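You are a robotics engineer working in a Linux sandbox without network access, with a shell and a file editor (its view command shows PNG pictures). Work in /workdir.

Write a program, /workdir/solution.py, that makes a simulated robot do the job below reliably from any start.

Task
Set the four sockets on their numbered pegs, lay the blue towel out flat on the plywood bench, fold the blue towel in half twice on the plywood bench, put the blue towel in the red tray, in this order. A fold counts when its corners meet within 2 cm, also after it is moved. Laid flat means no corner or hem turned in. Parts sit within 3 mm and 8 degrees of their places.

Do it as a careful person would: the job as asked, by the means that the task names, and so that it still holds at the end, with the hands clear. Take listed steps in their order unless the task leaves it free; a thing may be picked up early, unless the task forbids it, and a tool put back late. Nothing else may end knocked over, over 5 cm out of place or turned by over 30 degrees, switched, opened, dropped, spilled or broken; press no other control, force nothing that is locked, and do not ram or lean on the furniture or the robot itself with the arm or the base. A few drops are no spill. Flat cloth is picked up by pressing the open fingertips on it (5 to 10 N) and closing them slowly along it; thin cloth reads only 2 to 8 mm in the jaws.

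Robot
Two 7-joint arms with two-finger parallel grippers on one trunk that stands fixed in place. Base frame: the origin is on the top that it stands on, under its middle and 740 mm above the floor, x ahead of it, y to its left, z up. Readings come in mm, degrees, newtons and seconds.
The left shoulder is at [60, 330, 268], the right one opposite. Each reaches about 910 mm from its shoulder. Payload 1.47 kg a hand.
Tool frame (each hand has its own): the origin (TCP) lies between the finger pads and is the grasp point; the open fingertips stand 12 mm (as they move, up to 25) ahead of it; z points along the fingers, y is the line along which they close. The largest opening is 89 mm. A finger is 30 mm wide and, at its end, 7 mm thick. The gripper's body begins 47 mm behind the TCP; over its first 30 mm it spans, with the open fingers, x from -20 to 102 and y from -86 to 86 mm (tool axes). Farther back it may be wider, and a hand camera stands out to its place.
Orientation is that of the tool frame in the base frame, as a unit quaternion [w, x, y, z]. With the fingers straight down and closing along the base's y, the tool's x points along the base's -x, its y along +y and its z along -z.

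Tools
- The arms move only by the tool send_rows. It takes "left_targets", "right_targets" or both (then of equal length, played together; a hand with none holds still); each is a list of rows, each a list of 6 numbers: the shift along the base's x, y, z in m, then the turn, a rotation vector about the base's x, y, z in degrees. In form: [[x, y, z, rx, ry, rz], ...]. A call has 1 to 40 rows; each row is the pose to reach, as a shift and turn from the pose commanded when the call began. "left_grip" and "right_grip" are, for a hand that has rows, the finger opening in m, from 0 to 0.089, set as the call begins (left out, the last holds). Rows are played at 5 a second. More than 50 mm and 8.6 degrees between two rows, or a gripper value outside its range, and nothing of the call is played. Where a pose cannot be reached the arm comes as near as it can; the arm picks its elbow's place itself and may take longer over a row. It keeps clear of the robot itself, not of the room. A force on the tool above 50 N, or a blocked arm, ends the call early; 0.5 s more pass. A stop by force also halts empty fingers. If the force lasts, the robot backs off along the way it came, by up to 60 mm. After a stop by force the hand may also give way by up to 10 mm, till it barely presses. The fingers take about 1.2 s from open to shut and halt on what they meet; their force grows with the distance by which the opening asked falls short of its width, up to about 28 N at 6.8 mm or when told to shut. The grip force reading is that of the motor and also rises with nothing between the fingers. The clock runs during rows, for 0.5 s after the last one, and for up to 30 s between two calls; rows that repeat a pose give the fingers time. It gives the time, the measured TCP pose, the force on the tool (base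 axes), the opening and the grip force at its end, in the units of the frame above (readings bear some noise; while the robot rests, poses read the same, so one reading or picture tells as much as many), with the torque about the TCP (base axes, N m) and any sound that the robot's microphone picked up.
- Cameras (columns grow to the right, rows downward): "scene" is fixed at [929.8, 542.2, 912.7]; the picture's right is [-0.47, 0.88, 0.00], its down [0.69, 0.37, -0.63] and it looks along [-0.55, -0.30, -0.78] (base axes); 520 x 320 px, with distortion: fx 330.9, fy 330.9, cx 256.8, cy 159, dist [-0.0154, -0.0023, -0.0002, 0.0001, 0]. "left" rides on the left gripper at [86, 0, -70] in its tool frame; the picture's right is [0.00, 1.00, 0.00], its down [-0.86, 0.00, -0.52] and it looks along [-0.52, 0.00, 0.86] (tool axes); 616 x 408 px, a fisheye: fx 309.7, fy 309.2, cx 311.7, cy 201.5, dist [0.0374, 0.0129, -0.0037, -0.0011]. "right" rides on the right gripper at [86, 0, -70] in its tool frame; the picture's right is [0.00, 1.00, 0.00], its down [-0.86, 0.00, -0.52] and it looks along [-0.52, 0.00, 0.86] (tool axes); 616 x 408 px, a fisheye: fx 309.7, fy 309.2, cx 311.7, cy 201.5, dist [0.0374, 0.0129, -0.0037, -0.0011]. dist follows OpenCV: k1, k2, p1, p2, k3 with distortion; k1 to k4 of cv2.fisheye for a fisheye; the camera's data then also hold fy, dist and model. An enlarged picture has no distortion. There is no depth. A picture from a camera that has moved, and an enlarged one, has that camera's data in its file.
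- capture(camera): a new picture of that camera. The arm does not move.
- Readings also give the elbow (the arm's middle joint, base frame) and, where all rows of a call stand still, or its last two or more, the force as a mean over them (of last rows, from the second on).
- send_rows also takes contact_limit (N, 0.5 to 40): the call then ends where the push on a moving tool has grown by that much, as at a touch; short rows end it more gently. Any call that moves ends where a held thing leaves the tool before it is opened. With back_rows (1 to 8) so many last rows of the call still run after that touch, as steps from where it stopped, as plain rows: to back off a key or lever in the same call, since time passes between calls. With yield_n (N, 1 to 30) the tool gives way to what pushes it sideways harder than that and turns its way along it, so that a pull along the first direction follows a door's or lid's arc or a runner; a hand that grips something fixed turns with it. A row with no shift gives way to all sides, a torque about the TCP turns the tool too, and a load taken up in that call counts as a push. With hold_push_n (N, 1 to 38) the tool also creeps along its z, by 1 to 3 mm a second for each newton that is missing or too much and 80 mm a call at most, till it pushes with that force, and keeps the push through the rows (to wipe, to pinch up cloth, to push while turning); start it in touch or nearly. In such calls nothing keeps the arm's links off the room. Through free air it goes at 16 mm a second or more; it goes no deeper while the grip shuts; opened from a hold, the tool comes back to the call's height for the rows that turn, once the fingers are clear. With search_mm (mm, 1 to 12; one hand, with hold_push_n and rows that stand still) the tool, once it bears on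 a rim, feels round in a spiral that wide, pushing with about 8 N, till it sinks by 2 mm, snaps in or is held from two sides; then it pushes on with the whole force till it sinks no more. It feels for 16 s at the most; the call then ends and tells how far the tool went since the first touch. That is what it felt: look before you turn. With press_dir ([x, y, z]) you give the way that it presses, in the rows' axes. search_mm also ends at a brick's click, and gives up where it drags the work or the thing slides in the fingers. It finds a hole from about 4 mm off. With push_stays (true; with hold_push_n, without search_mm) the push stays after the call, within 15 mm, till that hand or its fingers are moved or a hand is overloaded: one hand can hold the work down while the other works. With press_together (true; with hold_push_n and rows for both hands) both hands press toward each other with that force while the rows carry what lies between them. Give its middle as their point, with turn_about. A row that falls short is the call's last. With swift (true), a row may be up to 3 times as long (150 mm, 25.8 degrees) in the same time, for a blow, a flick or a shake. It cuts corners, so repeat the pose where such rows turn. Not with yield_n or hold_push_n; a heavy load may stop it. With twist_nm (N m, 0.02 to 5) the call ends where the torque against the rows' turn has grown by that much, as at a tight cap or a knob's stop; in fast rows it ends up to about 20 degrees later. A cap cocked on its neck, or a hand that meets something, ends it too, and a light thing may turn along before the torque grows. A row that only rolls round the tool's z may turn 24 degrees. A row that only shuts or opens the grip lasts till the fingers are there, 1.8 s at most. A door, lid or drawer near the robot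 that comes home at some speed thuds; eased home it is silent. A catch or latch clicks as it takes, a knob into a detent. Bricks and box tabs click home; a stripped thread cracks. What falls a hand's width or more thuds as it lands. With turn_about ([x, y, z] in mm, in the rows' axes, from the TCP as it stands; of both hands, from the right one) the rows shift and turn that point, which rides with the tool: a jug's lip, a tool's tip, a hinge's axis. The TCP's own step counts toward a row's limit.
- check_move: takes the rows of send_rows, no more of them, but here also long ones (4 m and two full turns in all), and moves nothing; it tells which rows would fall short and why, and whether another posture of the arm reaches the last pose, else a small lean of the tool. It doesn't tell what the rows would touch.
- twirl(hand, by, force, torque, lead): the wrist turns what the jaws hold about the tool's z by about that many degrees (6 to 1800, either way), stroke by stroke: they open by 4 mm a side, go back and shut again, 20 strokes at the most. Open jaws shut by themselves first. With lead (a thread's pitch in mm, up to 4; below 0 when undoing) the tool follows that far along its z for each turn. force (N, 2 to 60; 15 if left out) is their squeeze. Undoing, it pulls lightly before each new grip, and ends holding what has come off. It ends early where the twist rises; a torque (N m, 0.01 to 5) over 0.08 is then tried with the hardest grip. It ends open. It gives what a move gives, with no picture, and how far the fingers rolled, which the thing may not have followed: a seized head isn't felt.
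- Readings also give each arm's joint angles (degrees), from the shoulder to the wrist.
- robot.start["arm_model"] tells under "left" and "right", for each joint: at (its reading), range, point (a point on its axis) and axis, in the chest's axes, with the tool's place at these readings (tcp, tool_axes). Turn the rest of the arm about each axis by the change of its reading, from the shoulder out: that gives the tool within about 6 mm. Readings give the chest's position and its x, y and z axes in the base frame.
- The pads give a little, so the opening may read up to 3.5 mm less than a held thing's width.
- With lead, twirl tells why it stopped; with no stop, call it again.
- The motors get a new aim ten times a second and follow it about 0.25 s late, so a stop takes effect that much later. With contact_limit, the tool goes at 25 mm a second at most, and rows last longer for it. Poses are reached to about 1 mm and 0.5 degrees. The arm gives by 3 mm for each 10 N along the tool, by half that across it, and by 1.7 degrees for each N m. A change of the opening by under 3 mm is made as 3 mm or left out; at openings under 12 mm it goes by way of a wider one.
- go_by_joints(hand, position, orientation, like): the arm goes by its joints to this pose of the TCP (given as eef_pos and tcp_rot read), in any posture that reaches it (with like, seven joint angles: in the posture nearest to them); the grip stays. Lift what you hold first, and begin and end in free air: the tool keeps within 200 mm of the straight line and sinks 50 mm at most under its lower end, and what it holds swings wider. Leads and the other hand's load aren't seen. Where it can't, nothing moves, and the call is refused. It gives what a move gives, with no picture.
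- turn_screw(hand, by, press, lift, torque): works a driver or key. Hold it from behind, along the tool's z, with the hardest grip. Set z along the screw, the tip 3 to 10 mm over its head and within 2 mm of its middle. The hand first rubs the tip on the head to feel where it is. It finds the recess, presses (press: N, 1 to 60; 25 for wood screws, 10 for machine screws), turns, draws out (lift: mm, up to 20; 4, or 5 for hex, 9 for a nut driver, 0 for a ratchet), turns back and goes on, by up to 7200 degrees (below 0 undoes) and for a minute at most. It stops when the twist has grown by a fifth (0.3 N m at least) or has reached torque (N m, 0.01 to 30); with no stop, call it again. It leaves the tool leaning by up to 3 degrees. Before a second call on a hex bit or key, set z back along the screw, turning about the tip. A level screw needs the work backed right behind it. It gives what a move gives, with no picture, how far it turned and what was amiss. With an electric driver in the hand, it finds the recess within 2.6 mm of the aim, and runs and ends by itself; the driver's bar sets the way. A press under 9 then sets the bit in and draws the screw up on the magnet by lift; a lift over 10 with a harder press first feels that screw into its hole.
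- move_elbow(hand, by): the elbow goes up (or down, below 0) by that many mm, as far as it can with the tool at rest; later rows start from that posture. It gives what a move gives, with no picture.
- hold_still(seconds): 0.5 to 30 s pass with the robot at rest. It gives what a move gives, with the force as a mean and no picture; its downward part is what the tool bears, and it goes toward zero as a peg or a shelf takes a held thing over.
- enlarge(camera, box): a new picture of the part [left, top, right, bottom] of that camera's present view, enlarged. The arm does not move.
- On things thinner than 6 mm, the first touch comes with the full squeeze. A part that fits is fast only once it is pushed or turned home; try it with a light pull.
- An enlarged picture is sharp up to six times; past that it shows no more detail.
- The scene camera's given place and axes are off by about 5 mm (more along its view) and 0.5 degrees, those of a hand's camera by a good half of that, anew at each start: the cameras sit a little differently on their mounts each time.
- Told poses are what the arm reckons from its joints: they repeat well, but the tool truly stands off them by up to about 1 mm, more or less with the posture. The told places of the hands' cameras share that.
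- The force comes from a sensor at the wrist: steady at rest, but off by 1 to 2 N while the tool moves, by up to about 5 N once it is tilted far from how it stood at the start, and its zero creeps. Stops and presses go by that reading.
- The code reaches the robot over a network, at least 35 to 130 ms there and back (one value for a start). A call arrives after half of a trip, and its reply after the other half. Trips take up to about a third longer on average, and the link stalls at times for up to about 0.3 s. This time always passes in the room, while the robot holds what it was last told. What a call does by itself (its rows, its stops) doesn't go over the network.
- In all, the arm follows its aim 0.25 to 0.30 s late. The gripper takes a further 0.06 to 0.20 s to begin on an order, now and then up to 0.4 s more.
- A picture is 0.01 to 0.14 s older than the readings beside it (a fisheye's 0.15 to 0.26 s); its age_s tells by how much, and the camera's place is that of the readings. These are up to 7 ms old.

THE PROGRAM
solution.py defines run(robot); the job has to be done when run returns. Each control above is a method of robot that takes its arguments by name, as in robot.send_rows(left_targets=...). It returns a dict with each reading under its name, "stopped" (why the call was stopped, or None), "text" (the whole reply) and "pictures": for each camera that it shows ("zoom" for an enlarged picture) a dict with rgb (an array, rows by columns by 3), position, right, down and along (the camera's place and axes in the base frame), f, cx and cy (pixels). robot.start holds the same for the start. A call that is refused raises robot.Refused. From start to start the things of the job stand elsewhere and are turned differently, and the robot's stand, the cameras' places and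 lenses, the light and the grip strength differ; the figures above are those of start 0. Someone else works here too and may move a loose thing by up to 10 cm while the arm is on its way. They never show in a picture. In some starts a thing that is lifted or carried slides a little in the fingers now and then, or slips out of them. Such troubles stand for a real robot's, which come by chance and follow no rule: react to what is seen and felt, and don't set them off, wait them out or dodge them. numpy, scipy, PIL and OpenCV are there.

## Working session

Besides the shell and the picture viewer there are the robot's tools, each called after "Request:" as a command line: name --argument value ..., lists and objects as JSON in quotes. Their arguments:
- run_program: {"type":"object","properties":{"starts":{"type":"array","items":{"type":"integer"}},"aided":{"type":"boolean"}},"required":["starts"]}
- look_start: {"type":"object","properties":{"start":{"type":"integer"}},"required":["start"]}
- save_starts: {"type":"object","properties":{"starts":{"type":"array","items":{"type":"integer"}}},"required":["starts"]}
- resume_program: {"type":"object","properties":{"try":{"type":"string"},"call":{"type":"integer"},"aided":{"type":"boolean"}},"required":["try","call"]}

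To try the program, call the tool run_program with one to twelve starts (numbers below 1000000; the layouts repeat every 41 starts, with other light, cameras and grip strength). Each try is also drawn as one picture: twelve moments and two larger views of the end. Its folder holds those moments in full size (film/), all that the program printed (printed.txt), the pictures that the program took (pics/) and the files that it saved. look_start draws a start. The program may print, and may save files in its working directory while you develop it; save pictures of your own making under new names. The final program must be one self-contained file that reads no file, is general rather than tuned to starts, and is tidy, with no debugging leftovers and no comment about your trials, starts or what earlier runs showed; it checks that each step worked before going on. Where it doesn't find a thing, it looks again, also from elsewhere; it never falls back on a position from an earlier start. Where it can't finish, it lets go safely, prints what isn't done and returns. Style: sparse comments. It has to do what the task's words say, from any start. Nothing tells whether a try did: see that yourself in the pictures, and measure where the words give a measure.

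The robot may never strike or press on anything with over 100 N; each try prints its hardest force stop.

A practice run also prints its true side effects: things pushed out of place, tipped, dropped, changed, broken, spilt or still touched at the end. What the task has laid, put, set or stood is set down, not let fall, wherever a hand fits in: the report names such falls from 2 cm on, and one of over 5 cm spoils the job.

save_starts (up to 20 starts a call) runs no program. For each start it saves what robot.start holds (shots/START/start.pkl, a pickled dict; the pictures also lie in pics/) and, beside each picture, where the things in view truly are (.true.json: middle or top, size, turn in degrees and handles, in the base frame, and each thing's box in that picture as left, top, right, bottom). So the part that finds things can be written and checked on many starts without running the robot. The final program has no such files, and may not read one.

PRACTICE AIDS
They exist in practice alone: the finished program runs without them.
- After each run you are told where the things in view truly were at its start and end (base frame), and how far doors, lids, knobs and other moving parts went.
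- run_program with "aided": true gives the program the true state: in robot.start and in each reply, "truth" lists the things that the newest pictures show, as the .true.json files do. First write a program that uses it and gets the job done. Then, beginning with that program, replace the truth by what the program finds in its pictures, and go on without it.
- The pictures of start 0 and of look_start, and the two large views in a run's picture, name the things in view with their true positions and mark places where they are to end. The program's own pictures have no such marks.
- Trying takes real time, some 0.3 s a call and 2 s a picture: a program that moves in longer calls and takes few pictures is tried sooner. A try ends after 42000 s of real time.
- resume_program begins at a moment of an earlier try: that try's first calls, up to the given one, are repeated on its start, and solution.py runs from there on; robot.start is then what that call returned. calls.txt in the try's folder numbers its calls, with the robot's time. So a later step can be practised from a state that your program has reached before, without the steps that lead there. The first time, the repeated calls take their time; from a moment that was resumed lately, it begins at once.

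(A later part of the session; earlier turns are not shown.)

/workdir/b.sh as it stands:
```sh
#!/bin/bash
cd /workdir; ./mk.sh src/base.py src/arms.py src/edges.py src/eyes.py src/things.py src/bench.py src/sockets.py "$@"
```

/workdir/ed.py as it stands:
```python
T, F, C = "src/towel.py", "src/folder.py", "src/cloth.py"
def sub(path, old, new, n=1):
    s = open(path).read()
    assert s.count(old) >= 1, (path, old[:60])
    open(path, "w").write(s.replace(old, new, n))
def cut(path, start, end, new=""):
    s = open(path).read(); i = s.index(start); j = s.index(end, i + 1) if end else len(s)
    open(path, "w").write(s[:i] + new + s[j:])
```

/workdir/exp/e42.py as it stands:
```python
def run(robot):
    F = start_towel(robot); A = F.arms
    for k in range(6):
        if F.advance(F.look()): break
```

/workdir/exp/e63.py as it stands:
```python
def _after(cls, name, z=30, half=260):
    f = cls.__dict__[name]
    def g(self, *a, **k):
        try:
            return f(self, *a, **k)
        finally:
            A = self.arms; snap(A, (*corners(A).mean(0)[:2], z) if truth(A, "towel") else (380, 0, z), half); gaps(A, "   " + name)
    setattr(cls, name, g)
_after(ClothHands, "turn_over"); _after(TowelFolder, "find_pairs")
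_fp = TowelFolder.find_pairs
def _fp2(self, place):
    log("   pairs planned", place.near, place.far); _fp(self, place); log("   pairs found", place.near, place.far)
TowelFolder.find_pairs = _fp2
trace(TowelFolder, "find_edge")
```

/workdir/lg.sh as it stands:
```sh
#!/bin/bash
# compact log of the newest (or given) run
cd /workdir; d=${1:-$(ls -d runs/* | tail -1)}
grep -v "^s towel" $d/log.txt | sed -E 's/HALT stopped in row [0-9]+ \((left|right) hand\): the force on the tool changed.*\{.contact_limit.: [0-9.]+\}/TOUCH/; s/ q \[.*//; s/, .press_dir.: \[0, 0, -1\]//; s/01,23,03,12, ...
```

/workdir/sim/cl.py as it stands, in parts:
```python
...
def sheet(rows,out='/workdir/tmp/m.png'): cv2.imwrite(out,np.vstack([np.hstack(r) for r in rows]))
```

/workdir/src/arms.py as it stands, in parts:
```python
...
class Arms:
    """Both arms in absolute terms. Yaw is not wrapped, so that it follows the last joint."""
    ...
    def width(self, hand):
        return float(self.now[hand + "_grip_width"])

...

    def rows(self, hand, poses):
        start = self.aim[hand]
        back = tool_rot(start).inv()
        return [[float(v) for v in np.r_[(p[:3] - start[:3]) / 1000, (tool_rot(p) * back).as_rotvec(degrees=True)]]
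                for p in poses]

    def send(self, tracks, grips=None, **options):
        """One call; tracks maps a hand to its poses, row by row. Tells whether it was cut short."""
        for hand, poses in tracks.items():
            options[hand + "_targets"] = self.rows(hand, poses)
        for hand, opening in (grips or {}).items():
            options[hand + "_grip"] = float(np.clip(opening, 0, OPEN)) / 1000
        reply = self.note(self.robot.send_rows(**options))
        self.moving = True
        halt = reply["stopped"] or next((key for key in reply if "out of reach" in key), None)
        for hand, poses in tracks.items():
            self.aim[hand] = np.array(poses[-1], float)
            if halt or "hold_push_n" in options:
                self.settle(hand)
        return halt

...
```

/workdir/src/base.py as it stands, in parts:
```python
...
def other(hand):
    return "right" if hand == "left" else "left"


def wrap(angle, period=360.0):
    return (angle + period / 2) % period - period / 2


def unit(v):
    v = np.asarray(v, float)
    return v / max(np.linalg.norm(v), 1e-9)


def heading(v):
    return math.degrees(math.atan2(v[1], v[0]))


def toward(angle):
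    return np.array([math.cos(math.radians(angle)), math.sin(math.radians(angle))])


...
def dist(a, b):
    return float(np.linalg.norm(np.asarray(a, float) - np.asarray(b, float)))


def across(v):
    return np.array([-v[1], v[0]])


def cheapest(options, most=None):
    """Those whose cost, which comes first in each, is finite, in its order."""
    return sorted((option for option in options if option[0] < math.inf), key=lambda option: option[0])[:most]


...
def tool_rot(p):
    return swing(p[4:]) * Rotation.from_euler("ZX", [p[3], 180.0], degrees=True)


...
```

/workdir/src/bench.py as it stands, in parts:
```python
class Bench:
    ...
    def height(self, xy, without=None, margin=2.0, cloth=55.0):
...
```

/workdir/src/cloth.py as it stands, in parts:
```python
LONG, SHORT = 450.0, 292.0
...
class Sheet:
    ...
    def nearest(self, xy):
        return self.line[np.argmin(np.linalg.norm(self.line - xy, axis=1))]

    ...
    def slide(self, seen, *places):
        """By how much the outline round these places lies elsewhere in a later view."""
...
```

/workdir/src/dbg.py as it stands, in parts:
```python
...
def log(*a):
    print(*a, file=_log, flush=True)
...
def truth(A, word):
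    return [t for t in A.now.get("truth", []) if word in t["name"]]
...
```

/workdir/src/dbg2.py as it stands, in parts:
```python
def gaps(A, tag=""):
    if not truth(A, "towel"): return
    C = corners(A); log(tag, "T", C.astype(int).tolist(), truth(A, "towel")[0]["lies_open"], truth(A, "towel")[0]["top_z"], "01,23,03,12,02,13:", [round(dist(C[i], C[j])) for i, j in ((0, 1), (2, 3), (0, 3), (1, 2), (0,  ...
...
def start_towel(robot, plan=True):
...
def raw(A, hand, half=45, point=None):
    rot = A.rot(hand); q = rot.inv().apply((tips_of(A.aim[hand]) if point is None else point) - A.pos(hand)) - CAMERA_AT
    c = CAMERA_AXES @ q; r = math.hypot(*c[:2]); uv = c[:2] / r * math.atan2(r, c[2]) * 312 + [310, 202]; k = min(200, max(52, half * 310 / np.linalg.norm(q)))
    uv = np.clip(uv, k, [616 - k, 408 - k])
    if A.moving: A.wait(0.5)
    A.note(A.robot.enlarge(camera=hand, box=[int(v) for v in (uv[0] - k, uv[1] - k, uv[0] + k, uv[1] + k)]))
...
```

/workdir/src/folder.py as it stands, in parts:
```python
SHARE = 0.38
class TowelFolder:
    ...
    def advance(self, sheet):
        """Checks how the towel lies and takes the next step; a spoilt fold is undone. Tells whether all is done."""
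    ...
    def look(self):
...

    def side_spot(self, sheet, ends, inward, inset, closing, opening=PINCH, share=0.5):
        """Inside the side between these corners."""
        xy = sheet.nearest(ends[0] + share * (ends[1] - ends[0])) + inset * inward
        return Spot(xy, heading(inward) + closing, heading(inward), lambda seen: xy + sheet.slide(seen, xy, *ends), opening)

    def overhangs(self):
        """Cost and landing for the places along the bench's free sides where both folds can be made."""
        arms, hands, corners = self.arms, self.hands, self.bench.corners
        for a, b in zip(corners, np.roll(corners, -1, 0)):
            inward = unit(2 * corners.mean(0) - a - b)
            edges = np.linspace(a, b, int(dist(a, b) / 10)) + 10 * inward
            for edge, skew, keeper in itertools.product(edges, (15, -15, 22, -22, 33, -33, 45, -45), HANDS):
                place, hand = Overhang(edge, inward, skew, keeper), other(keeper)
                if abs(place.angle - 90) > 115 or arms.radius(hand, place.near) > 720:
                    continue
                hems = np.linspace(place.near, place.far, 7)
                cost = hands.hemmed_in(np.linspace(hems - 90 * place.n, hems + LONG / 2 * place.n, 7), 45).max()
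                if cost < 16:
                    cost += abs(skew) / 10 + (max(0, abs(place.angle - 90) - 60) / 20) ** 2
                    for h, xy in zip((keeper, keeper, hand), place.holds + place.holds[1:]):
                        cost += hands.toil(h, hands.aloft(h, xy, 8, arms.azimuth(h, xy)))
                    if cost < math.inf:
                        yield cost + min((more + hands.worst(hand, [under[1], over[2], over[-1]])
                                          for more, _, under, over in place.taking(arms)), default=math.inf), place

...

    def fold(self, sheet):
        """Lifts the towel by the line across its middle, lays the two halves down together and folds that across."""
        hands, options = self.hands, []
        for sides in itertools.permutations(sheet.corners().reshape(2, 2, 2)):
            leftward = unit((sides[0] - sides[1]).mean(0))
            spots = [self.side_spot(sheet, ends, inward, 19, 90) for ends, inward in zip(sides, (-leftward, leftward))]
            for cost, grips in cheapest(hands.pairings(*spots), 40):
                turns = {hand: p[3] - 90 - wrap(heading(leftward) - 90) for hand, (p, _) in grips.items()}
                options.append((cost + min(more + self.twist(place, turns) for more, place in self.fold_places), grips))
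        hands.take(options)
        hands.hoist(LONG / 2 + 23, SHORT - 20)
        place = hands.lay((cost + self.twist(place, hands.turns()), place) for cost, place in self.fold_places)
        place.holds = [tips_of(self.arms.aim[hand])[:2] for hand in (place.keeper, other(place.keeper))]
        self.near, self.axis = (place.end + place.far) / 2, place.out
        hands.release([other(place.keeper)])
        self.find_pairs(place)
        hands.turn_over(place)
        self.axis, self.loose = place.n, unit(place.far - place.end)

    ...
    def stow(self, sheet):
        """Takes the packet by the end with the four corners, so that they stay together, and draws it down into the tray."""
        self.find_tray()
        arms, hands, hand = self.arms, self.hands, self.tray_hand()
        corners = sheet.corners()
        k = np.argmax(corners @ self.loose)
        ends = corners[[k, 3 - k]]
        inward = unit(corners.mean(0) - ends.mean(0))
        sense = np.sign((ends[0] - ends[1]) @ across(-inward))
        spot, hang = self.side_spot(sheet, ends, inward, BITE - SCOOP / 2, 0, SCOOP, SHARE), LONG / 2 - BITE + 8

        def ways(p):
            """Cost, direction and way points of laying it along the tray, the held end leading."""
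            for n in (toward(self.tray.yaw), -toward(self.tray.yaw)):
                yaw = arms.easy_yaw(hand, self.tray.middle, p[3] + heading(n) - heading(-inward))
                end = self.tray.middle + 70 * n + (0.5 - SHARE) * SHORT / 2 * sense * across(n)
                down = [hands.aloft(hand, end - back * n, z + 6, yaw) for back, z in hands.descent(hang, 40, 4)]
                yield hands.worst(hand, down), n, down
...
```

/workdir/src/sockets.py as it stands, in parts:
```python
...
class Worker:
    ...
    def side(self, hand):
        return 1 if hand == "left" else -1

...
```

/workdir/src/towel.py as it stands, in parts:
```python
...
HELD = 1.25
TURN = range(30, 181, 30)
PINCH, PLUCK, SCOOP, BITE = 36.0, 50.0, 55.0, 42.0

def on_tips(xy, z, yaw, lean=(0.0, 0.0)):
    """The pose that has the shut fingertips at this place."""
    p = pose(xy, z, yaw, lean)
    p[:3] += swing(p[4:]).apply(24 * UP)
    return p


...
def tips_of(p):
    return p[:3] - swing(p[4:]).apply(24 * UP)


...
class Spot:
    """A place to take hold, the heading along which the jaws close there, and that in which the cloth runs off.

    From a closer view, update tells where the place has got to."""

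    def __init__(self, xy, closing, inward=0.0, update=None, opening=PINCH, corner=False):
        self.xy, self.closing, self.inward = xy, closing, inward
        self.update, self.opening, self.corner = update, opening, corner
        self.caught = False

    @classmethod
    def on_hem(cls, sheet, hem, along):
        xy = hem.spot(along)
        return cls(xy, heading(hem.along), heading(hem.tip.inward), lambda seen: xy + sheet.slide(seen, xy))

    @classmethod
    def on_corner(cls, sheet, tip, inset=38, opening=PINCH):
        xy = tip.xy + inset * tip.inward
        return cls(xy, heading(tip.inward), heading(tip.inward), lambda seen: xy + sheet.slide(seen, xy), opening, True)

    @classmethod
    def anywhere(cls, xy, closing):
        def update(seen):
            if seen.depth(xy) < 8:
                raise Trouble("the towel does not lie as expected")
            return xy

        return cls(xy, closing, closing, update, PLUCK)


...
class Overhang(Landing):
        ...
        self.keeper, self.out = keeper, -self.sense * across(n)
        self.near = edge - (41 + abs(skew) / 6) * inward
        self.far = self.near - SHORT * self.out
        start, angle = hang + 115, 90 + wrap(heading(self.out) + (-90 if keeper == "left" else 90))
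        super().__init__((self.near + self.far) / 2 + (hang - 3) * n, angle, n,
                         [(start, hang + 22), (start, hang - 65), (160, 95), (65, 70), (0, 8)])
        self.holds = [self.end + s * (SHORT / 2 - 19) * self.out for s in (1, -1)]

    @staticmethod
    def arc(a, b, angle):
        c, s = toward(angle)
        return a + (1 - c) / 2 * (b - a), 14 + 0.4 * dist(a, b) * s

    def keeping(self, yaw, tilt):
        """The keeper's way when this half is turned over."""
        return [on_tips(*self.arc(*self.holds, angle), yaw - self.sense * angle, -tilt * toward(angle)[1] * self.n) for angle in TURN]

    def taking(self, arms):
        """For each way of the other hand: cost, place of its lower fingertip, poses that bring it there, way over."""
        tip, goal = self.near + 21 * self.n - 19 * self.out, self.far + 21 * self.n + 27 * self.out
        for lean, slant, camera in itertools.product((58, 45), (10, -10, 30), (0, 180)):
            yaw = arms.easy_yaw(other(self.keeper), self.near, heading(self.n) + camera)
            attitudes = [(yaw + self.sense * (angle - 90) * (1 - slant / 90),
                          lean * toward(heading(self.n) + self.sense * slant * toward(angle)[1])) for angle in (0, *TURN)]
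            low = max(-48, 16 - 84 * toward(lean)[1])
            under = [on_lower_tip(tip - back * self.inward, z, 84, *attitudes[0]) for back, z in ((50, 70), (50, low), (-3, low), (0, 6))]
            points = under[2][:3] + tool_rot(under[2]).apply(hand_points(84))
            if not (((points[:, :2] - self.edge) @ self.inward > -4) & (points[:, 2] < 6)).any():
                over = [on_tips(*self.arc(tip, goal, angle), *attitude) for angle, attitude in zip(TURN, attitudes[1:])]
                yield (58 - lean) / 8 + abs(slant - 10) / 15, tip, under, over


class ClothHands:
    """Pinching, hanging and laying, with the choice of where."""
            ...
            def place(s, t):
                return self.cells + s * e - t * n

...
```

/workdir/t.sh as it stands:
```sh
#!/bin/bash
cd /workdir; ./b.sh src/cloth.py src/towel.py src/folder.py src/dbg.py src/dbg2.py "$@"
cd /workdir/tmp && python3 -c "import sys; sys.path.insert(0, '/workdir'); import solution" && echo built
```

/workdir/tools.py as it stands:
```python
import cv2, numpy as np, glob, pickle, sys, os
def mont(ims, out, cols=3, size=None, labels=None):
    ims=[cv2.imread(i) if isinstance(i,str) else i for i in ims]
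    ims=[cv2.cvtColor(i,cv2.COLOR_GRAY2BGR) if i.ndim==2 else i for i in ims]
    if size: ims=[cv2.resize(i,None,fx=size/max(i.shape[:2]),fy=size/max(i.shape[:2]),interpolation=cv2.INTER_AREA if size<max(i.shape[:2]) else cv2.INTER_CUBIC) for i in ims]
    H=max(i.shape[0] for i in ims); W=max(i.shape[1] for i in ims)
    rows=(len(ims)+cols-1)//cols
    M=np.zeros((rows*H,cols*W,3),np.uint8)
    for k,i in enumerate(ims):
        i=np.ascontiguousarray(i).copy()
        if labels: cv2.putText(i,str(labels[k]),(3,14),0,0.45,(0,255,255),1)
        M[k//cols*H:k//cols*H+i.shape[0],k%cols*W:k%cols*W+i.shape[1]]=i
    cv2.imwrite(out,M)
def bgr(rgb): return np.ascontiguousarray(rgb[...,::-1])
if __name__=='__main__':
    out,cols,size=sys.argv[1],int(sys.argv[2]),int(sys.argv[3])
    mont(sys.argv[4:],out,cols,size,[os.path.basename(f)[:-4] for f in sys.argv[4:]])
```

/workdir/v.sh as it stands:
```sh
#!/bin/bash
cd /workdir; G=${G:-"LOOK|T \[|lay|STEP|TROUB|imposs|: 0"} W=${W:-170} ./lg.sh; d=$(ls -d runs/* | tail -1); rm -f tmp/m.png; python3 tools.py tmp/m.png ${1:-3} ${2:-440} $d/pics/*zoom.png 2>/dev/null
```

```bash
cd /workdir && G="LOOK|T \[|lay|STEP|TROUB|imposs|pairs|find_edge|HALT|: 0" W=200 ./v.sh 3 440
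```

```text
[382.6 #1 cpu0.1] find_edge (Over(left skew 15 edge [519. -47.] near [550. -78.] far [ 297. -224.])) -> [ 0.7 -0.7]
[388.6 #3] LOOK Sheet(area 97.7 box 453x293 hid 0 ([588. 62.] a81 f5) ([331. 425.] a91 f3) ([ 93. 264.] a90 f2) ([355. -93.] a95 f6)) misfit [11, 88, 135] faults [0.6 0.7 0.6 0.3]
 T [[593, 60, 2], [328, 429, 1], [84, 262, 1], [355, -102, 1]] 0.99 8.0 [454, 454, 288, 296, 548, 532]
[388.6 #3] STEP fold
 {'left': 0, 'right': 0} l t 410.7 [444.3 232.3 25.9] [34. 0. -0.] F [-0.5 0.3 5.6] w 2.5 25.1
 {'left': 0, 'right': 0} r t 410.7 [232.5 91.9 26.3] [34. -0. 0.] F [ 0.7 -2.6 8.3] w 2.5 24.8
 HANG T [[468, 239, 30], [455, 241, 30], [210, 79, 29], [223, 85, 31]] 0.04 257.0 [13, 14, 289, 294, 304, 280]
[425.7 #5 cpu0.3] lay -> Over(left skew 15 edge [555. -12.] near [586. -43.] far [ 333. -189.])
 pairs planned [586.1 -42.7] [ 333.3 -188.7]
 PEEK T [[583, -32, -30], [573, -30, -36], [331, -194, 1], [340, -186, 3]] 0.49 21.0 [12, 12, 290, 295, 301, 283]
 find_pairs T [[583, -32, -30], [573, -30, -36], [331, -194, 1], [340, -186, 3]] 0.49 21.0 [12, 12, 290, 295, 301, 283]
 pairs found [584.9 -38.2] [ 334. -192.9]
 impossible {'right': '[ 357. -178.8 26.7 20. -29. 50.2]', 'left': '[ 243. 1.7 38. -149.6 0. -0. ]'} row 15: the arm would meet the robot's body; short by 8.0 mm and 51.0 
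 impossible {'right': '[ 357. -178.8 26.7 20. -29. 50.2]', 'left': '[ 243. 1.7 38. -149.6 0. -0. ]'} row 15: the arm would meet the robot's body; short by 8.0 mm and 49.0 
 impossible {'right': '[ 357. -178.8 26.7 20. -29. 50.2]', 'left': '[ 243. 1.7 38. -149.6 -0. 0. ]'} row 15: the arm would meet the robot's body; short by 8.0 mm and 48.0 
 impossible {'right': '[ 357. -178.8 26.7 0. -29. 50.2]', 'left': '[ 243. 1.7 38. -149.6 0. -0. ]'} row 14: the arm would meet the robot's body; short by 8.0 mm and 51.0 
 impossible {'right': '[ 357. -178.8 26.7 0. -29. 50.2]', 'left': '[ 243. 1.7 38. -149.6 0. -0. ]'} row 14: the arm would meet the robot's body; short by 8.0 mm and 49.0 
 impossible {'right': '[ 357. -178.8 26.7 0. -29. 50.2]', 'left': '[ 243. 1.7 38. -149.6 -0. 0. ]'} row 14: the arm would meet the robot's body; short by 8.0 mm and 48.0 
 impossible {'right': '[ 355.4 -175.9 31. 20. -22.5 39. ]', 'left': '[ 243. 1.7 38. -149.6 0. -0. ]'} row 14: the arm would meet the robot's body; short by 8.0 mm and 51.0 
 impossible {'right': '[ 355.4 -175.9 31. 20. -22.5 39. ]', 'left': '[ 243. 1.7 38. -149.6 0. -0. ]'} row 14: the arm would meet the robot's body; short by 8.0 mm and 49.0 
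 impossible {'right': '[ 355.4 -175.9 31. 20. -22.5 39. ]', 'left': '[ 243. 1.7 38. -149.6 -0. 0. ]'} row 14: the arm would meet the robot's body; short by 8.0 mm and 48.0 
 impossible {'right': '[ 357. -178.8 26.7 40. -29. 50.2]', 'left': '[ 243. 1.7 38. -149.6 0. -0. ]'} row 15: the arm would meet the robot's body; short by 8.0 mm and 51.0 
 impossible {'right': '[ 357. -178.8 26.7 40. -29. 50.2]', 'left': '[ 243. 1.7 38. -149.6 0. -0. ]'} row 15: the arm would meet the robot's body; short by 8.0 mm and 49.0 
 impossible {'right': '[ 357. -178.8 26.7 40. -29. 50.2]', 'left': '[ 243. 1.7 38. -149.6 -0. 0. ]'} row 15: the arm would meet the robot's body; short by 8.0 mm and 48.0 
 turn_over T [[583, -32, -30], [573, -30, -36], [331, -194, 1], [340, -186, 3]] 0.49 21.0 [12, 12, 290, 295, 301, 283]
[432.8 #6] TROUBLE in fold: the corners are out of reach
```

```bash
cd /workdir && cat exp/e60.py | head -70; tail -30 runs/102_start7/calls.txt | cut -c1-150 | head -20; grep -c . runs/097_start7/log.txt; tail -22 runs/097_start7/log.txt | cut -c1-220
```

```text
_fo = Arms.follow
def _fo2(self, ways, **o):
    if o.get("speed") == 110 and len(ways) == 2:
        for i in range(len(ways["left"])):
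            _fo(self, {h: [ways[h][i]] for h in ways}, **o)
            c = (ways["left"][i] + ways["right"][i]) / 2; c0 = (ways["left"][0] + ways["right"][0]) / 2
            if i != 1: snap(self, (*((c + c0) / 2)[:2], 40), 160); gaps(self, f"   D{i}")
    else:
        _fo(self, ways, **o)
Arms.follow = _fo2
def once(F):
    F.arms.note(F.arms.robot.capture(camera="scene")); t = truth(F.arms, "towel")[0]
    F.near = np.array(t["centre"][:2]); F.creases = [unit(F.near - corners(F.arms).mean(0)[:2])]; F.axis = across(F.creases[0])
def rehang(F, sheet, hand="left", end=(330, 20), n=(-0.707, 0.707)):
    A, H = F.arms, F.hands; end = np.array(end, float); n = np.array(n)
    cs = sheet.corners(); ends = cs[np.argsort(cs @ F.creases[0])[2:]]; inward = unit(cs.mean(0) - ends.mean(0))
    spot, hang = F.side_spot(sheet, ends, inward, BITE - SCOOP / 2, 0, SCOOP), LONG / 2 - BITE + 8
    end = end + (hang + 50 - (end @ n + 395)) * n
    def down(p):
        yaw = A.easy_yaw(hand, end, p[3] + heading(n) - heading(-inward))
        return [H.aloft(hand, end - back * n, z, yaw) for back, z in H.brushing(hang, hang + 50, 9)]
    H.take((c + max(H.toil(hand, q) for q in down(p)), {hand: (p, spot)}) for c, p in H.pinches(hand, spot))
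    p = A.aim[hand]; D = down(p)
    A.move(hand, raised(shifted(p, 30 * inward), 100), raised(shifted(p, 120 * inward), hang + 65), raised(D[0], 40), speed=130); A.wait(1)
    snap(A, (*D[0][:2], 120), 160); gaps(A, "   REHANG")
    A.move(hand, *D, speed=100); H.smooth_out(hand, n)
    F.near, F.axis, F.creases[0] = end - 70 * n, n, n
    snap(A, (*F.near, 0), 160)
269 410.7 s send_rows
270 410.8 s check_move
271 413.9 s send_rows
272 415.1 s send_rows
273 415.2 s capture
274 415.3 s enlarge
275 415.7 s check_move
276 419.6 s send_rows
277 420.7 s hold_still
278 425.7 s send_rows
279 427.2 s send_rows
280 428.6 s send_rows
281 428.7 s check_move
282 431.7 s send_rows
283 432.8 s hold_still
284 432.9 s capture
285 433.4 s enlarge
286 433.6 s check_move
287 433.8 s check_move
288 433.9 s check_move
29
    {'right': 20}  r t 441.5 [567.2 -41.5  26.9] [-145.  -33.   48.] F [-0.1 -0.7  0.4] w 20.3 0.0 q [ 15  58  -6  75  56  87 131] ez 379.0
    {'right': 0}  r t 442.9 [570.5 -46.3  18.2] [-145.  -33.   48.] F [-0.3 -0.8  0.5] w 2.9 24.5 q [ 14  60  -6  73  56  87 131] ez 371.1
s towel [[583, -39, 20], [574, -40, 17], [308, -167, 1], [319, -162, 3]] 0.5 20.0
   S T [[583, -39, 20], [574, -40, 17], [308, -167, 1], [319, -162, 3]] 0.5 20.0 01,23,03,12,02,13: [10, 12, 292, 295, 304, 283]
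   impossible {'left': '[ 240.3   32.    38.  -155.8    0.    -0. ]', 'right': '[ 322.2 -160.8   26.7   15.   -15.    56. ]'} row 7: the arm would meet the robot's body; short by 7.0 mm and 41.0 d
possible False
s towel [[510, -66, 130], [508, -66, 122], [314, -163, 1], [325, -157, 3]] 0.39 130.0
   S T [[510, -66, 130], [508, -66, 122], [314, -163, 1], [325, -157, 3]] 0.39 130.0 01,23,03,12,02,13: [8, 13, 242, 248, 254, 236]
 l t 445.9 [411.  127.4 122.4] [-36.  16. -35.] F [ 0.6 -2.6 -0.4] w 2.5 25.0 q [-35 -22  58 155  91  41 -86] ez 550.0
 r t 445.9 [506.9 -73.4 117.9] [-92. -29.  50.] F [-1.   1.6  0.1] w 2.9 24.9 q [ 10  33  -1 102  54  82  73] ez 484.0
s towel [[376, -131, 128], [378, -127, 123], [312, -163, 1], [323, -158, 3]] 0.27 128.0
   S T [[376, -131, 128], [378, -127, 123], [312, -163, 1], [323, -158, 3]] 0.27 128.0 01,23,03,12,02,13: [7, 12, 138, 143, 146, 136]
 l t 448.9 [292.7  72.6 121.9] [-96.  16. -35.] F [-0.3 -1.5  0. ] w 2.5 24.8 q [  16  -31   39  169  102   24 -133] ez 540.0
 r t 448.9 [ 384.7 -131.9  117.8] [-38. -20.  55.] F [-1.1  1.2  0.5] w 2.9 25.3 q [  3   9   0 138  58  72   2] ez 549.0
s towel [[310, -164, 26], [311, -159, 25], [312, -163, 1], [322, -158, 3]] 0.25 26.0
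   S T [[310, -164, 26], [311, -159, 25], [312, -163, 1], [322, -158, 3]] 0.25 26.0 01,23,03,12,02,13: [5, 11, 27, 24, 25, 25]
 l t 451.7 [241.8  29.8  39.2] [-156.    0.   -0.] F [ 1.6 -3.3  0.1] w 2.9 24.8 q [ -36   -6   97  154   15   26 -108] ez 559.0
 r t 451.7 [ 321.4 -159.5   25.5] [ 15. -15.  56.] F [-1.5  2.9  0.5] w 2.9 24.6 q [ -1  16   1 150  68  62 -75] ez 535.1
    {'right': 24}  r t 453.2 [ 320.8 -155.4   36.4] [ 15. -15.  56.] F [ 0.2 -0.8  0. ] w 23.6 0.0 q [  0  14   1 151  68  62 -73] ez 540.1
    {'left': 30}  l t 458.9 [240.9  31.7  37.9] [-156.    0.   -0.] F [-0.6  0.1 -0.1] w 30.4 0.1 q [ -36   -6   97  154   15   26 -108] ez 559.1
s towel [[296, -159, 1], [307, -160, 9], [308, -161, 1], [319, -156, 3]] 0.26 26.0
   S T [[296, -159, 1], [307, -160, 9], [308, -161, 1], [319, -156, 3]] 0.26 26.0 01,23,03,12,02,13: [14, 12, 23, 8, 12, 14]
```

```bash
cd /workdir && python3 - <<'E'
from ed import *
cut("src/arms.py", "    def rows(self, hand, poses):", "    def send(", '''    def rows(self, hand, poses):
        """Past half a turn the rotation vector grows on instead of flipping."""
        start, turn, rows = self.aim[hand], np.zeros(3), []
        for p in poses:
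            short = (tool_rot(p) * tool_rot(start).inv()).as_rotvec(degrees=True)
            turn = min(short, short - 360 * unit(short), key=lambda v: dist(v, turn))
            rows.append(np.r_[(p[:3] - start[:3]) / 1000, turn].tolist())
        return rows

''')
E
./t.sh exp/e30.py exp/e42.py exp/e63.py
```

```text
built
```

Request:
resume_program --try "090_start7" --call 241 --aided true

```text
start 7: the program ran to its end; ended at 536 s after 105 calls; force stops 0; side effects: none; picture: runs/103_start7/film.png
truly, at the start (base frame, mm): thirteen millimetre socket middle [75.0, 16.0, 19.0], turned 43.0 degrees; seventeen millimetre socket middle [285.0, -185.0, 19.0], turned -86.0 degrees; nineteen millimetre socket middle [129.0, 147.0, 19.0], turned 145.0 degrees; twenty-four millimetre socket middle [236.0, -88.0, 19.0], turned -150.0 degrees; blue towel middle [381.0, 144.0, 16.0], its own corners [[342.0, 88.0, 1.0], [489.0, 168.0, 1.0], [450.0, 202.0, 24.0], [233.0, 94.0, 1.0]], 26% lying open; plywood bench top [318.0, 247.0, 0.0], turned 45.0 degrees; red tray top [602.0, 400.0, 4.0], turned 60.0 degrees; red tray middle [602.0, 400.0, 15.0], turned 60.0 degrees
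truly, at the end (base frame, mm): thirteen millimetre socket middle [188.0, -191.0, 31.0], turned 44.0 degrees; seventeen millimetre socket middle [151.0, -154.0, 31.0], turned -44.0 degrees; nineteen millimetre socket middle [115.0, -117.0, 31.0], turned -137.0 degrees; twenty-four millimetre socket middle [78.0, -81.0, 31.0], turned -136.0 degrees; blue towel middle [595.0, 392.0, 9.0], its own corners [[654.0, 275.0, 5.0], [672.0, 285.0, 9.0], [667.0, 293.0, 5.0], [669.0, 293.0, 6.0]], 26% lying open; plywood bench top [318.0, 247.0, 0.0], turned 45.0 degrees; red tray top [602.0, 400.0, 4.0], turned 60.0 degrees; red tray middle [602.0, 400.0, 15.0], turned 60.0 degrees
```

```bash
cd /workdir && G="LOOK|T \[|lay|STEP|TROUB|imposs|pairs|find_edge|HALT|: 0" W=200 ./v.sh 3 440
```

```text
[379.7 #1 cpu0.0] find_edge (Over(left skew 15 edge [519. -47.] near [550. -78.] far [ 297. -224.])) -> [ 0.7 -0.7]
[389.1 #4] LOOK Sheet(area 97.9 box 453x294 hid 0 ([587. 64.] a84 f5) ([330. 425.] a92 f4) ([ 91. 263.] a89 f3) ([354. -92.] a95 f6)) misfit [13, 90, 137] faults [0.6 0.6 0.6 0.4]
 T [[593, 60, 2], [328, 429, 1], [84, 262, 1], [355, -102, 1]] 0.99 8.0 [454, 454, 288, 296, 548, 532]
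[389.1 #4] STEP fold
 {'left': 0, 'right': 0} l t 412.2 [444.6 232.6 25.9] [34. 0. -0.] F [-0.4 -0.3 5.6] w 2.5 25.4
 {'left': 0, 'right': 0} r t 412.2 [232.9 88.4 26.2] [34. 0. 0.] F [-0.8 -1.2 8.2] w 2.5 25.2
 HANG T [[469, 237, 30], [456, 240, 30], [211, 77, 29], [224, 84, 31]] 0.05 258.0 [13, 15, 289, 294, 304, 280]
[427.2 #6 cpu0.2] lay -> Over(left skew 15 edge [548. -19.] near [579. -50.] far [ 326. -196.])
 pairs planned [579. -49.8] [ 326.1 -195.8]
 PEEK T [[575, -41, -30], [565, -39, -36], [320, -199, 1], [329, -192, 3]] 0.5 21.0 [12, 12, 291, 295, 302, 284]
 find_pairs T [[575, -41, -30], [565, -39, -36], [320, -199, 1], [329, -192, 3]] 0.5 21.0 [12, 12, 291, 295, 302, 284]
 pairs found [577. -46.6] [ 324.2 -197.8]
 {'right': 0} r t 454.8 [559.4 -56.3 19.4] [-140. -29. 50.] F [ 0.1 -0.9 0.2] w 2.9 25.1
 turn_over T [[309, -190, 1], [325, -195, 10], [324, -192, 1], [333, -185, 3]] 0.26 21.0 [19, 12, 25, 10, 15, 15]
[475.7 #8] LOOK Sheet(area 25.9 box 233x154 hid 0 ([ 450. -127.] a86 f4) ([334. 69.] a92 f4) ([210. -3.] a88 f5) ([ 326. -194.] a88 f10)) misfit [139, 57, 6] faults [16.8 16.9 16.5 16.5]
 T [[309, -190, 1], [325, -195, 10], [324, -192, 1], [333, -185, 3]] 0.26 21.0 [19, 12, 25, 10, 15, 15]
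[475.7 #8] STEP stow
 {'left': 0} l t 504.7 [ 352.9 -134.3 29.6] [31. -2. 3.] F [-2.1 -0.2 7.5] w 7.2 25.5
[535.6 #11] LOOK Sheet(area 25.7 box 235x154 hid 0 ([655. 282.] a81 f14) ([727. 410.] a84 f7) ([520. 506.] a88 f4) ([460. 370.] a86 f6)) misfit [142, 60, 8] faults [17.6 17.7 16.4 16.4]
 T [[654, 275, 5], [672, 285, 9], [667, 293, 5], [669, 293, 6]] 0.26 27.0 [21, 2, 23, 10, 22, 9]
```

View /workdir/tmp/m.png

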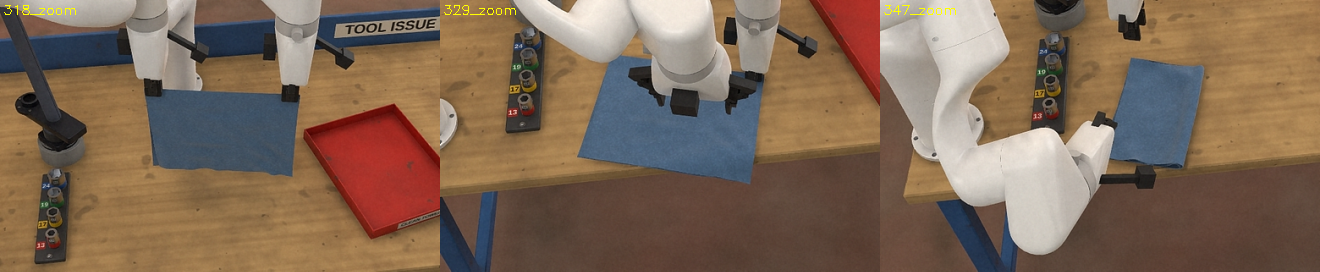

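```bash
cd /workdir && cat > exp/e64.py <<'E'
_to = ClothHands.turn_over
_in = [None]
def _to2(self, place):
    _in[0] = other(place.keeper)
    try: _to(self, place)
    finally: _in[0] = None
ClothHands.turn_over = _to2
_s3 = Arms.send
def _s4(self, tracks, grips=None, **o):
    r = _s3(self, tracks, grips, **o); h = _in[0]
    if h and h in tracks:
        raw(self, h, 70); gaps(self, "   TO %s w%.0f" % (tips_of(self.aim[h]).round(), self.width(h)))
    return r
Arms.send = _s4
def run(robot):
    F = start_towel(robot); F.advance(F.look())
E
./t.sh exp/e30.py exp/e63.py exp/e64.py
```

```text
built
```

Request:
resume_program --try "090_start7" --call 241 --aided true

```text
start 7: the program ran to its end; ended at 484 s after 88 calls; force stops 0; side effects: none; picture: runs/104_start7/film.png
truly, at the start (base frame, mm): thirteen millimetre socket middle [75.0, 16.0, 19.0], turned 43.0 degrees; seventeen millimetre socket middle [285.0, -185.0, 19.0], turned -86.0 degrees; nineteen millimetre socket middle [129.0, 147.0, 19.0], turned 145.0 degrees; twenty-four millimetre socket middle [236.0, -88.0, 19.0], turned -150.0 degrees; blue towel middle [381.0, 144.0, 16.0], its own corners [[342.0, 88.0, 1.0], [489.0, 168.0, 1.0], [450.0, 202.0, 24.0], [233.0, 94.0, 1.0]], 26% lying open; plywood bench top [318.0, 247.0, 0.0], turned 45.0 degrees; red tray top [602.0, 400.0, 4.0], turned 60.0 degrees; red tray middle [602.0, 400.0, 15.0], turned 60.0 degrees
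truly, at the end (base frame, mm): thirteen millimetre socket middle [188.0, -191.0, 31.0], turned 44.0 degrees; seventeen millimetre socket middle [151.0, -154.0, 31.0], turned -44.0 degrees; nineteen millimetre socket middle [115.0, -117.0, 31.0], turned -137.0 degrees; twenty-four millimetre socket middle [78.0, -81.0, 31.0], turned -136.0 degrees; blue towel middle [329.0, -64.0, 5.0], its own corners [[305.0, -189.0, 1.0], [321.0, -194.0, 9.0], [322.0, -192.0, 1.0], [333.0, -186.0, 3.0]], 26% lying open; plywood bench top [318.0, 247.0, 0.0], turned 45.0 degrees; red tray top [602.0, 400.0, 4.0], turned 60.0 degrees
```

```bash
cd /workdir && G="TO |pairs |TROUB|imposs|HALT" W=200 ./v.sh 5 300
```

```text
 pairs planned [579. -49.8] [ 326.1 -195.8]
 find_pairs T [[575, -41, -31], [564, -39, -36], [318, -198, 1], [328, -192, 3]] 0.49 21.0 [12, 12, 291, 295, 303, 284]
 pairs found [576. -47.1] [ 320.8 -196.1]
 TO [544. -79. 163.] w84 T [[575, -41, -31], [564, -39, -36], [318, -198, 1], [328, -192, 3]] 0.49 21.0 [12, 12, 291, 295, 303, 284]
 TO [563. -51. -18.] w84 T [[575, -41, -31], [564, -39, -36], [318, -198, 1], [328, -192, 3]] 0.49 21.0 [12, 12, 291, 295, 303, 284]
 TO [527. -16. 36.] w84 T [[579, -48, 29], [573, -51, 26], [318, -198, 1], [328, -191, 3]] 0.5 29.0 [7, 12, 290, 295, 302, 283]
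 TO [535. -24. 30.] w62 T [[579, -46, 29], [571, -50, 25], [318, -198, 1], [329, -191, 3]] 0.5 29.0 [10, 13, 290, 294, 303, 281]
 TO [541. -31. 22.] w40 T [[579, -47, 29], [570, -51, 25], [318, -198, 1], [329, -191, 3]] 0.5 29.0 [11, 13, 290, 293, 303, 280]
 TO [545. -35. 15.] w20 T [[579, -48, 29], [571, -51, 25], [318, -198, 1], [329, -191, 3]] 0.5 29.0 [9, 13, 289, 294, 302, 280]
 TO [549. -39. 7.] w3 T [[580, -48, 28], [571, -52, 24], [318, -198, 1], [329, -191, 3]] 0.5 28.0 [11, 13, 290, 293, 303, 280]
 TO [ 368. -144. 82.] w3 T [[368, -164, 113], [370, -161, 109], [323, -192, 1], [334, -186, 3]] 0.26 113.0 [5, 13, 117, 122, 124, 115]
 TO [ 334. -164. 14.] w3 T [[327, -194, 34], [328, -190, 32], [323, -192, 1], [334, -186, 3]] 0.26 34.0 [5, 13, 33, 31, 33, 30]
 TO [ 333. -158. 24.] w24 T [[313, -186, 24], [324, -185, 36], [322, -192, 1], [333, -186, 3]] 0.26 36.0 [16, 13, 29, 36, 25, 34]
 TO [ 355. -197. 24.] w24 T [[305, -189, 1], [321, -194, 9], [322, -192, 1], [333, -186, 3]] 0.26 29.0 [19, 13, 28, 8, 17, 16]
 TO [ 355. -197. 124.] w24 T [[305, -189, 1], [321, -194, 9], [322, -192, 1], [333, -186, 3]] 0.26 29.0 [19, 13, 28, 8, 17, 16]
```

View /workdir/tmp/m.png

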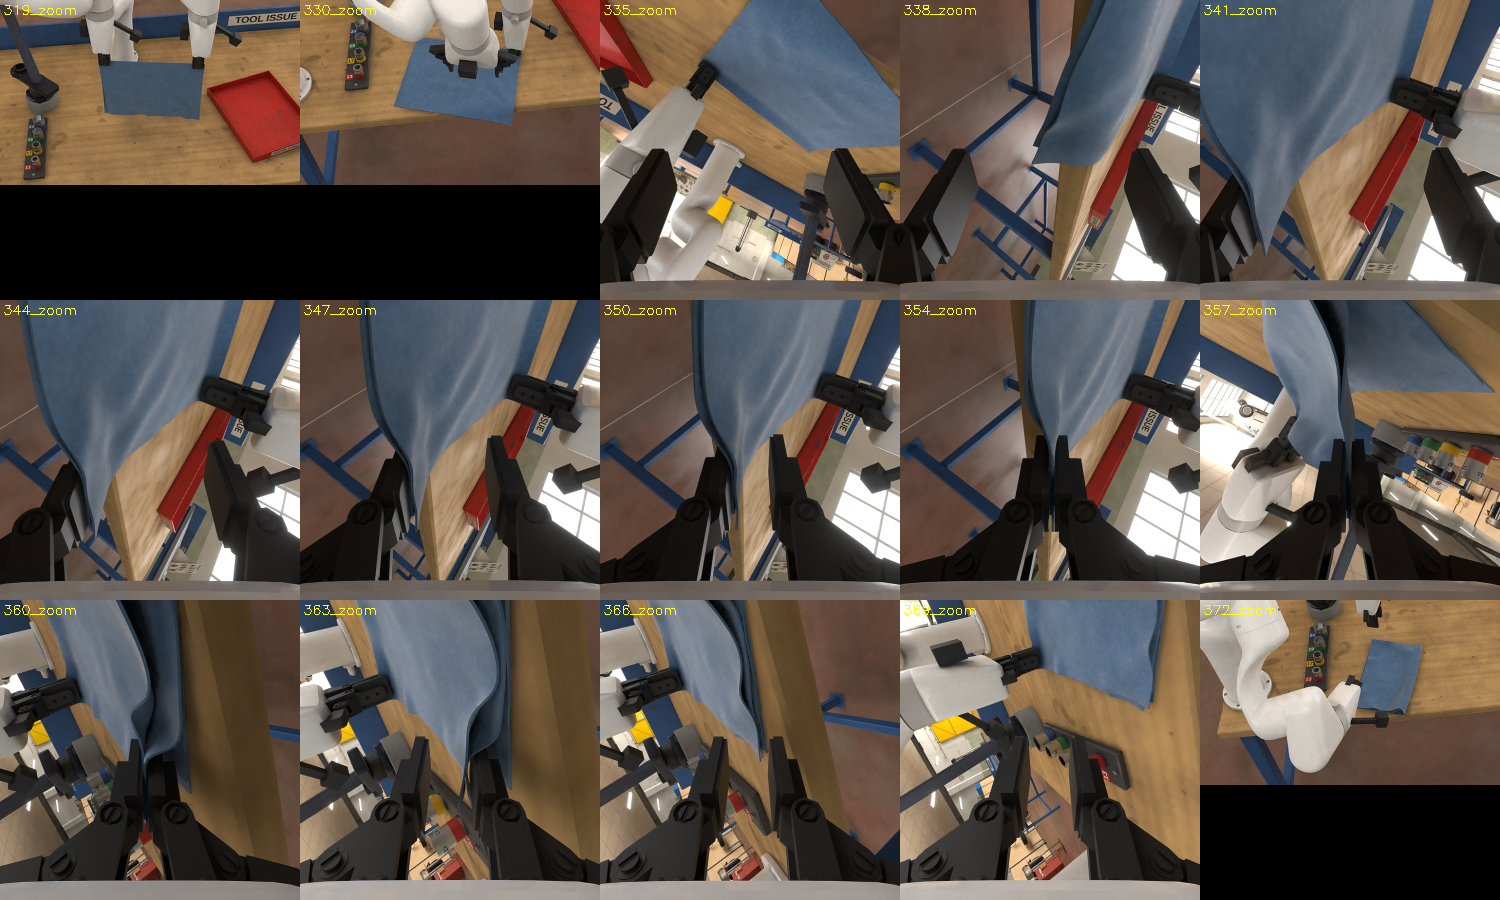

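```bash
cd /workdir && python3 - <<'E'
from ed import *
sub(T, "TURN = range(30, 181, 30)\n", "# Turning a half over: angle, share of the way, height. Kept low, so that the fold only rolls on and no slack is left.\nTURN = ((35, 0.05, 35), (70, 0.15, 60), (105, 0.32, 75), (135, 0.52, 72), (160, 0.75, 50), (180, 1, 12))\n")
cut(T, "    @staticmethod\n    def arc(", "    def taking(", '''    def keeping(self, yaw, tilt):
        """The keeper's way when this half is turned over."""
        a, b = self.holds
        return [on_tips(a + share * (b - a), z, yaw - self.sense * angle, -tilt * toward(angle)[1] * self.n) for angle, share, z in TURN]

''')
sub(T, "self.near + 21 * self.n - 19 * self.out, self.far + 21 * self.n + 27 * self.out", "self.near + 25 * self.n - 19 * self.out, self.far + 22 * self.n + 25 * self.out")
sub(T, "for angle in (0, *TURN)]", "for angle, *_ in ((0,), *TURN)]")
sub(T, "[on_tips(*self.arc(tip, goal, angle), *attitude) for angle, attitude in zip(TURN, attitudes[1:])]", "[on_tips(tip + share * (goal - tip), z, *attitude) for (_, share, z), attitude in zip(TURN, attitudes[1:])]")
cut(F, "    def side_spot(", "    def overhangs(", "")
sub(T, '''    @classmethod
    def anywhere(''', '''    @classmethod
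    def on_side(cls, sheet, ends, near, inward, closing, inset, opening=PINCH):
        xy = sheet.nearest(near) + inset * inward
        return cls(xy, heading(inward) + closing, heading(inward), lambda seen: xy + sheet.slide(seen, xy, *ends), opening)

    @classmethod
    def anywhere(''')
sub(F, "    def fold(self, sheet):", '''    def fold_spots(self, sheet, sides):
        """For the left and right hand: the ends of the line that best mirrors the corners of a sheared towel onto each other.

        The second fold draws the upper of the jutting corners in, so that one is left longer."""
        place, corners = self.fold_places[0][1], np.concatenate(sides)
        out = self.worker.side(place.keeper) * unit((sides[0] - sides[1]).mean(0))
        n = place.sense * across(out)
        corners[np.argmax(corners @ (out - n))] += 9 * n + 2 * out
        middles, hems = unit([1, 1, -1, -1] @ corners), unit([1, -1, -1, 1] @ corners)
        line = unit(middles - 0.7 * (middles @ hems) * hems)
        return [Spot.on_side(sheet, ends, corners.mean(0) + SHORT / 2 * way, -way, 90, 19) for ends, way in zip(sides, (line, -line))]

    def fold(self, sheet):''')
cut(F, "            leftward = unit((sides[0]", "            for cost, grips in cheapest(hands.pairings", "            spots = self.fold_spots(sheet, sides)\n")
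sub(F, "wrap(heading(leftward) - 90)", "wrap(spots[1].inward - 90)")
sub(F, "spot, hang = self.side_spot(sheet, ends, inward, BITE - SCOOP / 2, 0, SCOOP, SHARE), LONG / 2 - BITE + 8",
 "spot = Spot.on_side(sheet, ends, [1 - SHARE, SHARE] @ ends, inward, 0, BITE - SCOOP / 2, SCOOP)\n        hang = LONG / 2 - BITE + 8")
E
cat >> exp/e63.py <<'E'
_g0 = gaps
_P = []
def gaps(A, tag=""):
    _g0(A, tag)
    if truth(A, "towel"):
        C = corners(A)[:, :2]; c = np.array(truth(A, "towel")[0]["centre"][:2])
        if dist(C[0], C[2]) < 70 and _P:
            s = _P[0].sense; n = toward(heading(c - C.mean(0)) + s * 33); out = -s * across(n)
            log("   REL (out,n) nearUp nearLow farLow farUp", ((C[_P[1]] - C.mean(0)) @ np.array([out, n]).T).round().astype(int).tolist(), "MAX", round(spatial.distance.pdist(corners(A)).max()))
_fp3 = TowelFolder.find_pairs
def _fp4(self, place):
    _fp3(self, place); C = corners(self.arms); far = sorted(np.argsort(C[:, :2] @ place.out)[:2], key=lambda i: C[i, 2]); order = [3 - far[1], 3 - far[0], far[0], far[1]]
    _P[:] = [place, order]; B = np.array([place.out, place.n]).T
    log("   REL once near", ((C[order[:2], :2] - place.near) @ B).round().tolist(), "far", ((C[order[2:], :2] - place.far) @ B).round().tolist())
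TowelFolder.find_pairs = _fp4
E
./t.sh exp/e30.py exp/e42.py exp/e63.py
```

```text
built
```

Request:
resume_program --try "090_start7" --call 241 --aided true

```text
start 7: the program crashed; ended at 747 s after 215 calls; force stops 0; side effects: shop towel is still touched; picture: runs/105_start7/film.png
truly, at the start (base frame, mm): thirteen millimetre socket middle [75.0, 16.0, 19.0], turned 43.0 degrees; seventeen millimetre socket middle [285.0, -185.0, 19.0], turned -86.0 degrees; nineteen millimetre socket middle [129.0, 147.0, 19.0], turned 145.0 degrees; twenty-four millimetre socket middle [236.0, -88.0, 19.0], turned -150.0 degrees; blue towel middle [381.0, 144.0, 16.0], its own corners [[342.0, 88.0, 1.0], [489.0, 168.0, 1.0], [450.0, 202.0, 24.0], [233.0, 94.0, 1.0]], 26% lying open; plywood bench top [318.0, 247.0, 0.0], turned 45.0 degrees; red tray top [602.0, 400.0, 4.0], turned 60.0 degrees; red tray middle [602.0, 400.0, 15.0], turned 60.0 degrees
truly, at the end (base frame, mm): thirteen millimetre socket middle [188.0, -191.0, 31.0], turned 44.0 degrees; seventeen millimetre socket middle [151.0, -154.0, 31.0], turned -44.0 degrees; nineteen millimetre socket middle [115.0, -117.0, 31.0], turned -137.0 degrees; twenty-four millimetre socket middle [78.0, -81.0, 31.0], turned -136.0 degrees; blue towel middle [159.0, 245.0, 185.0], its own corners [[42.0, 59.0, 269.0], [316.0, 407.0, 307.0], [333.0, 380.0, 83.0], [20.0, 81.0, 34.0]], 13% lying open; plywood bench top [318.0, 247.0, 0.0], turned 45.0 degrees; red tray top [602.0, 400.0, 4.0], turned 60.0 degrees; red tray middle [602.0, 400.0, 15.0], turned 60.0 degrees
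Traceback (most recent call last):
  File "solution.py", line 2614, in run
    if F.advance(F.look()): break
       ~~~~~~~~~^^^^^^^^^^
  File "solution.py", line 2153, in advance
    self.gather(*self.hands.take(self.first_holds(sheet)))
    ~~~~~~~~~~~^^^^^^^^^^^^^^^^^^^^^^^^^^^^^^^^^^^^^^^^^^^
  File "solution.py", line 2582, in g
    return f(self, *a, **k)
  File "solution.py", line 2241, in gather
    return self.lay_open(hem, True)
           ~~~~~~~~~~~~~^^^^^^^^^^^
  File "solution.py", line 2291, in lay_open
    n = self.lay([(225, -35), (225, 262), (-225, 262), (-225, -35)], 70, [side], onward, 26 if neatly else 7)
  File "solution.py", line 2200, in lay
    place = self.hands.lay(self.hands.lay_places(shape, drag, sides, onward, last))
  File "solution.py", line 2475, in g
    r = f(*a, **k)
  File "solution.py", line 1944, in lay
    self.check_hold()
    ~~~~~~~~~~~~~~~^^
  File "solution.py", line 1901, in check_hold
    raise Trouble("the towel slipped")
<run_path>.Trouble: the towel slipped
```

Request:
resume_program --try "090_start3" --call 221 --aided true

```text
start 3: the program crashed; ended at 463 s after 83 calls; force stops 0; side effects: shop towel is still touched; picture: runs/106_start3/film.png
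truly, at the start (base frame, mm): thirteen millimetre socket middle [334.0, -87.0, 19.0], turned -30.0 degrees; seventeen millimetre socket middle [231.0, 64.0, 19.0], turned 93.0 degrees; nineteen millimetre socket middle [351.0, 40.0, 19.0], turned 35.0 degrees; twenty-four millimetre socket middle [140.0, -26.0, 19.0], turned 165.0 degrees; blue towel middle [390.0, 137.0, 18.0], its own corners [[348.0, 77.0, 3.0], [497.0, 156.0, 1.0], [451.0, 201.0, 21.0], [238.0, 85.0, 1.0]], 24% lying open; plywood bench top [318.0, 247.0, 0.0], turned 45.0 degrees; red tray top [616.0, 393.0, 4.0], turned 26.0 degrees; red tray middle [616.0, 393.0, 15.0], turned 26.0 degrees
truly, at the end (base frame, mm): thirteen millimetre socket middle [188.0, -191.0, 31.0], turned -45.0 degrees; seventeen millimetre socket middle [151.0, -154.0, 31.0], turned 135.0 degrees; nineteen millimetre socket middle [115.0, -117.0, 31.0], turned 45.0 degrees; twenty-four millimetre socket middle [78.0, -80.0, 31.0], turned 135.0 degrees; blue towel middle [401.0, -25.0, 1.0], its own corners [[574.0, -34.0, -35.0], [569.0, -43.0, -28.0], [320.0, -195.0, 1.0], [332.0, -190.0, 1.0]], 49% lying open; plywood bench top [318.0, 247.0, 0.0], turned 45.0 degrees; red tray top [616.0, 393.0, 4.0], turned 26.0 degrees; red tray middle [616.0, 393.0, 15.0], turned 26.0 degrees
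Traceback (most recent call last):
  File "solution.py", line 2614, in run
    if F.advance(F.look()): break
       ~~~~~~~~~^^^^^^^^^^
  File "solution.py", line 2146, in advance
    self.fold(sheet)
    ~~~~~~~~~^^^^^^^
  File "solution.py", line 2582, in g
    return f(self, *a, **k)
  File "solution.py", line 2364, in fold
    hands.turn_over(place)
    ~~~~~~~~~~~~~~~^^^^^^^
  File "solution.py", line 2621, in g
    return f(self, *a, **k)
  File "solution.py", line 1981, in turn_over
    raise Trouble("the corners are out of reach")
<run_path>.Trouble: the corners are out of reach
```

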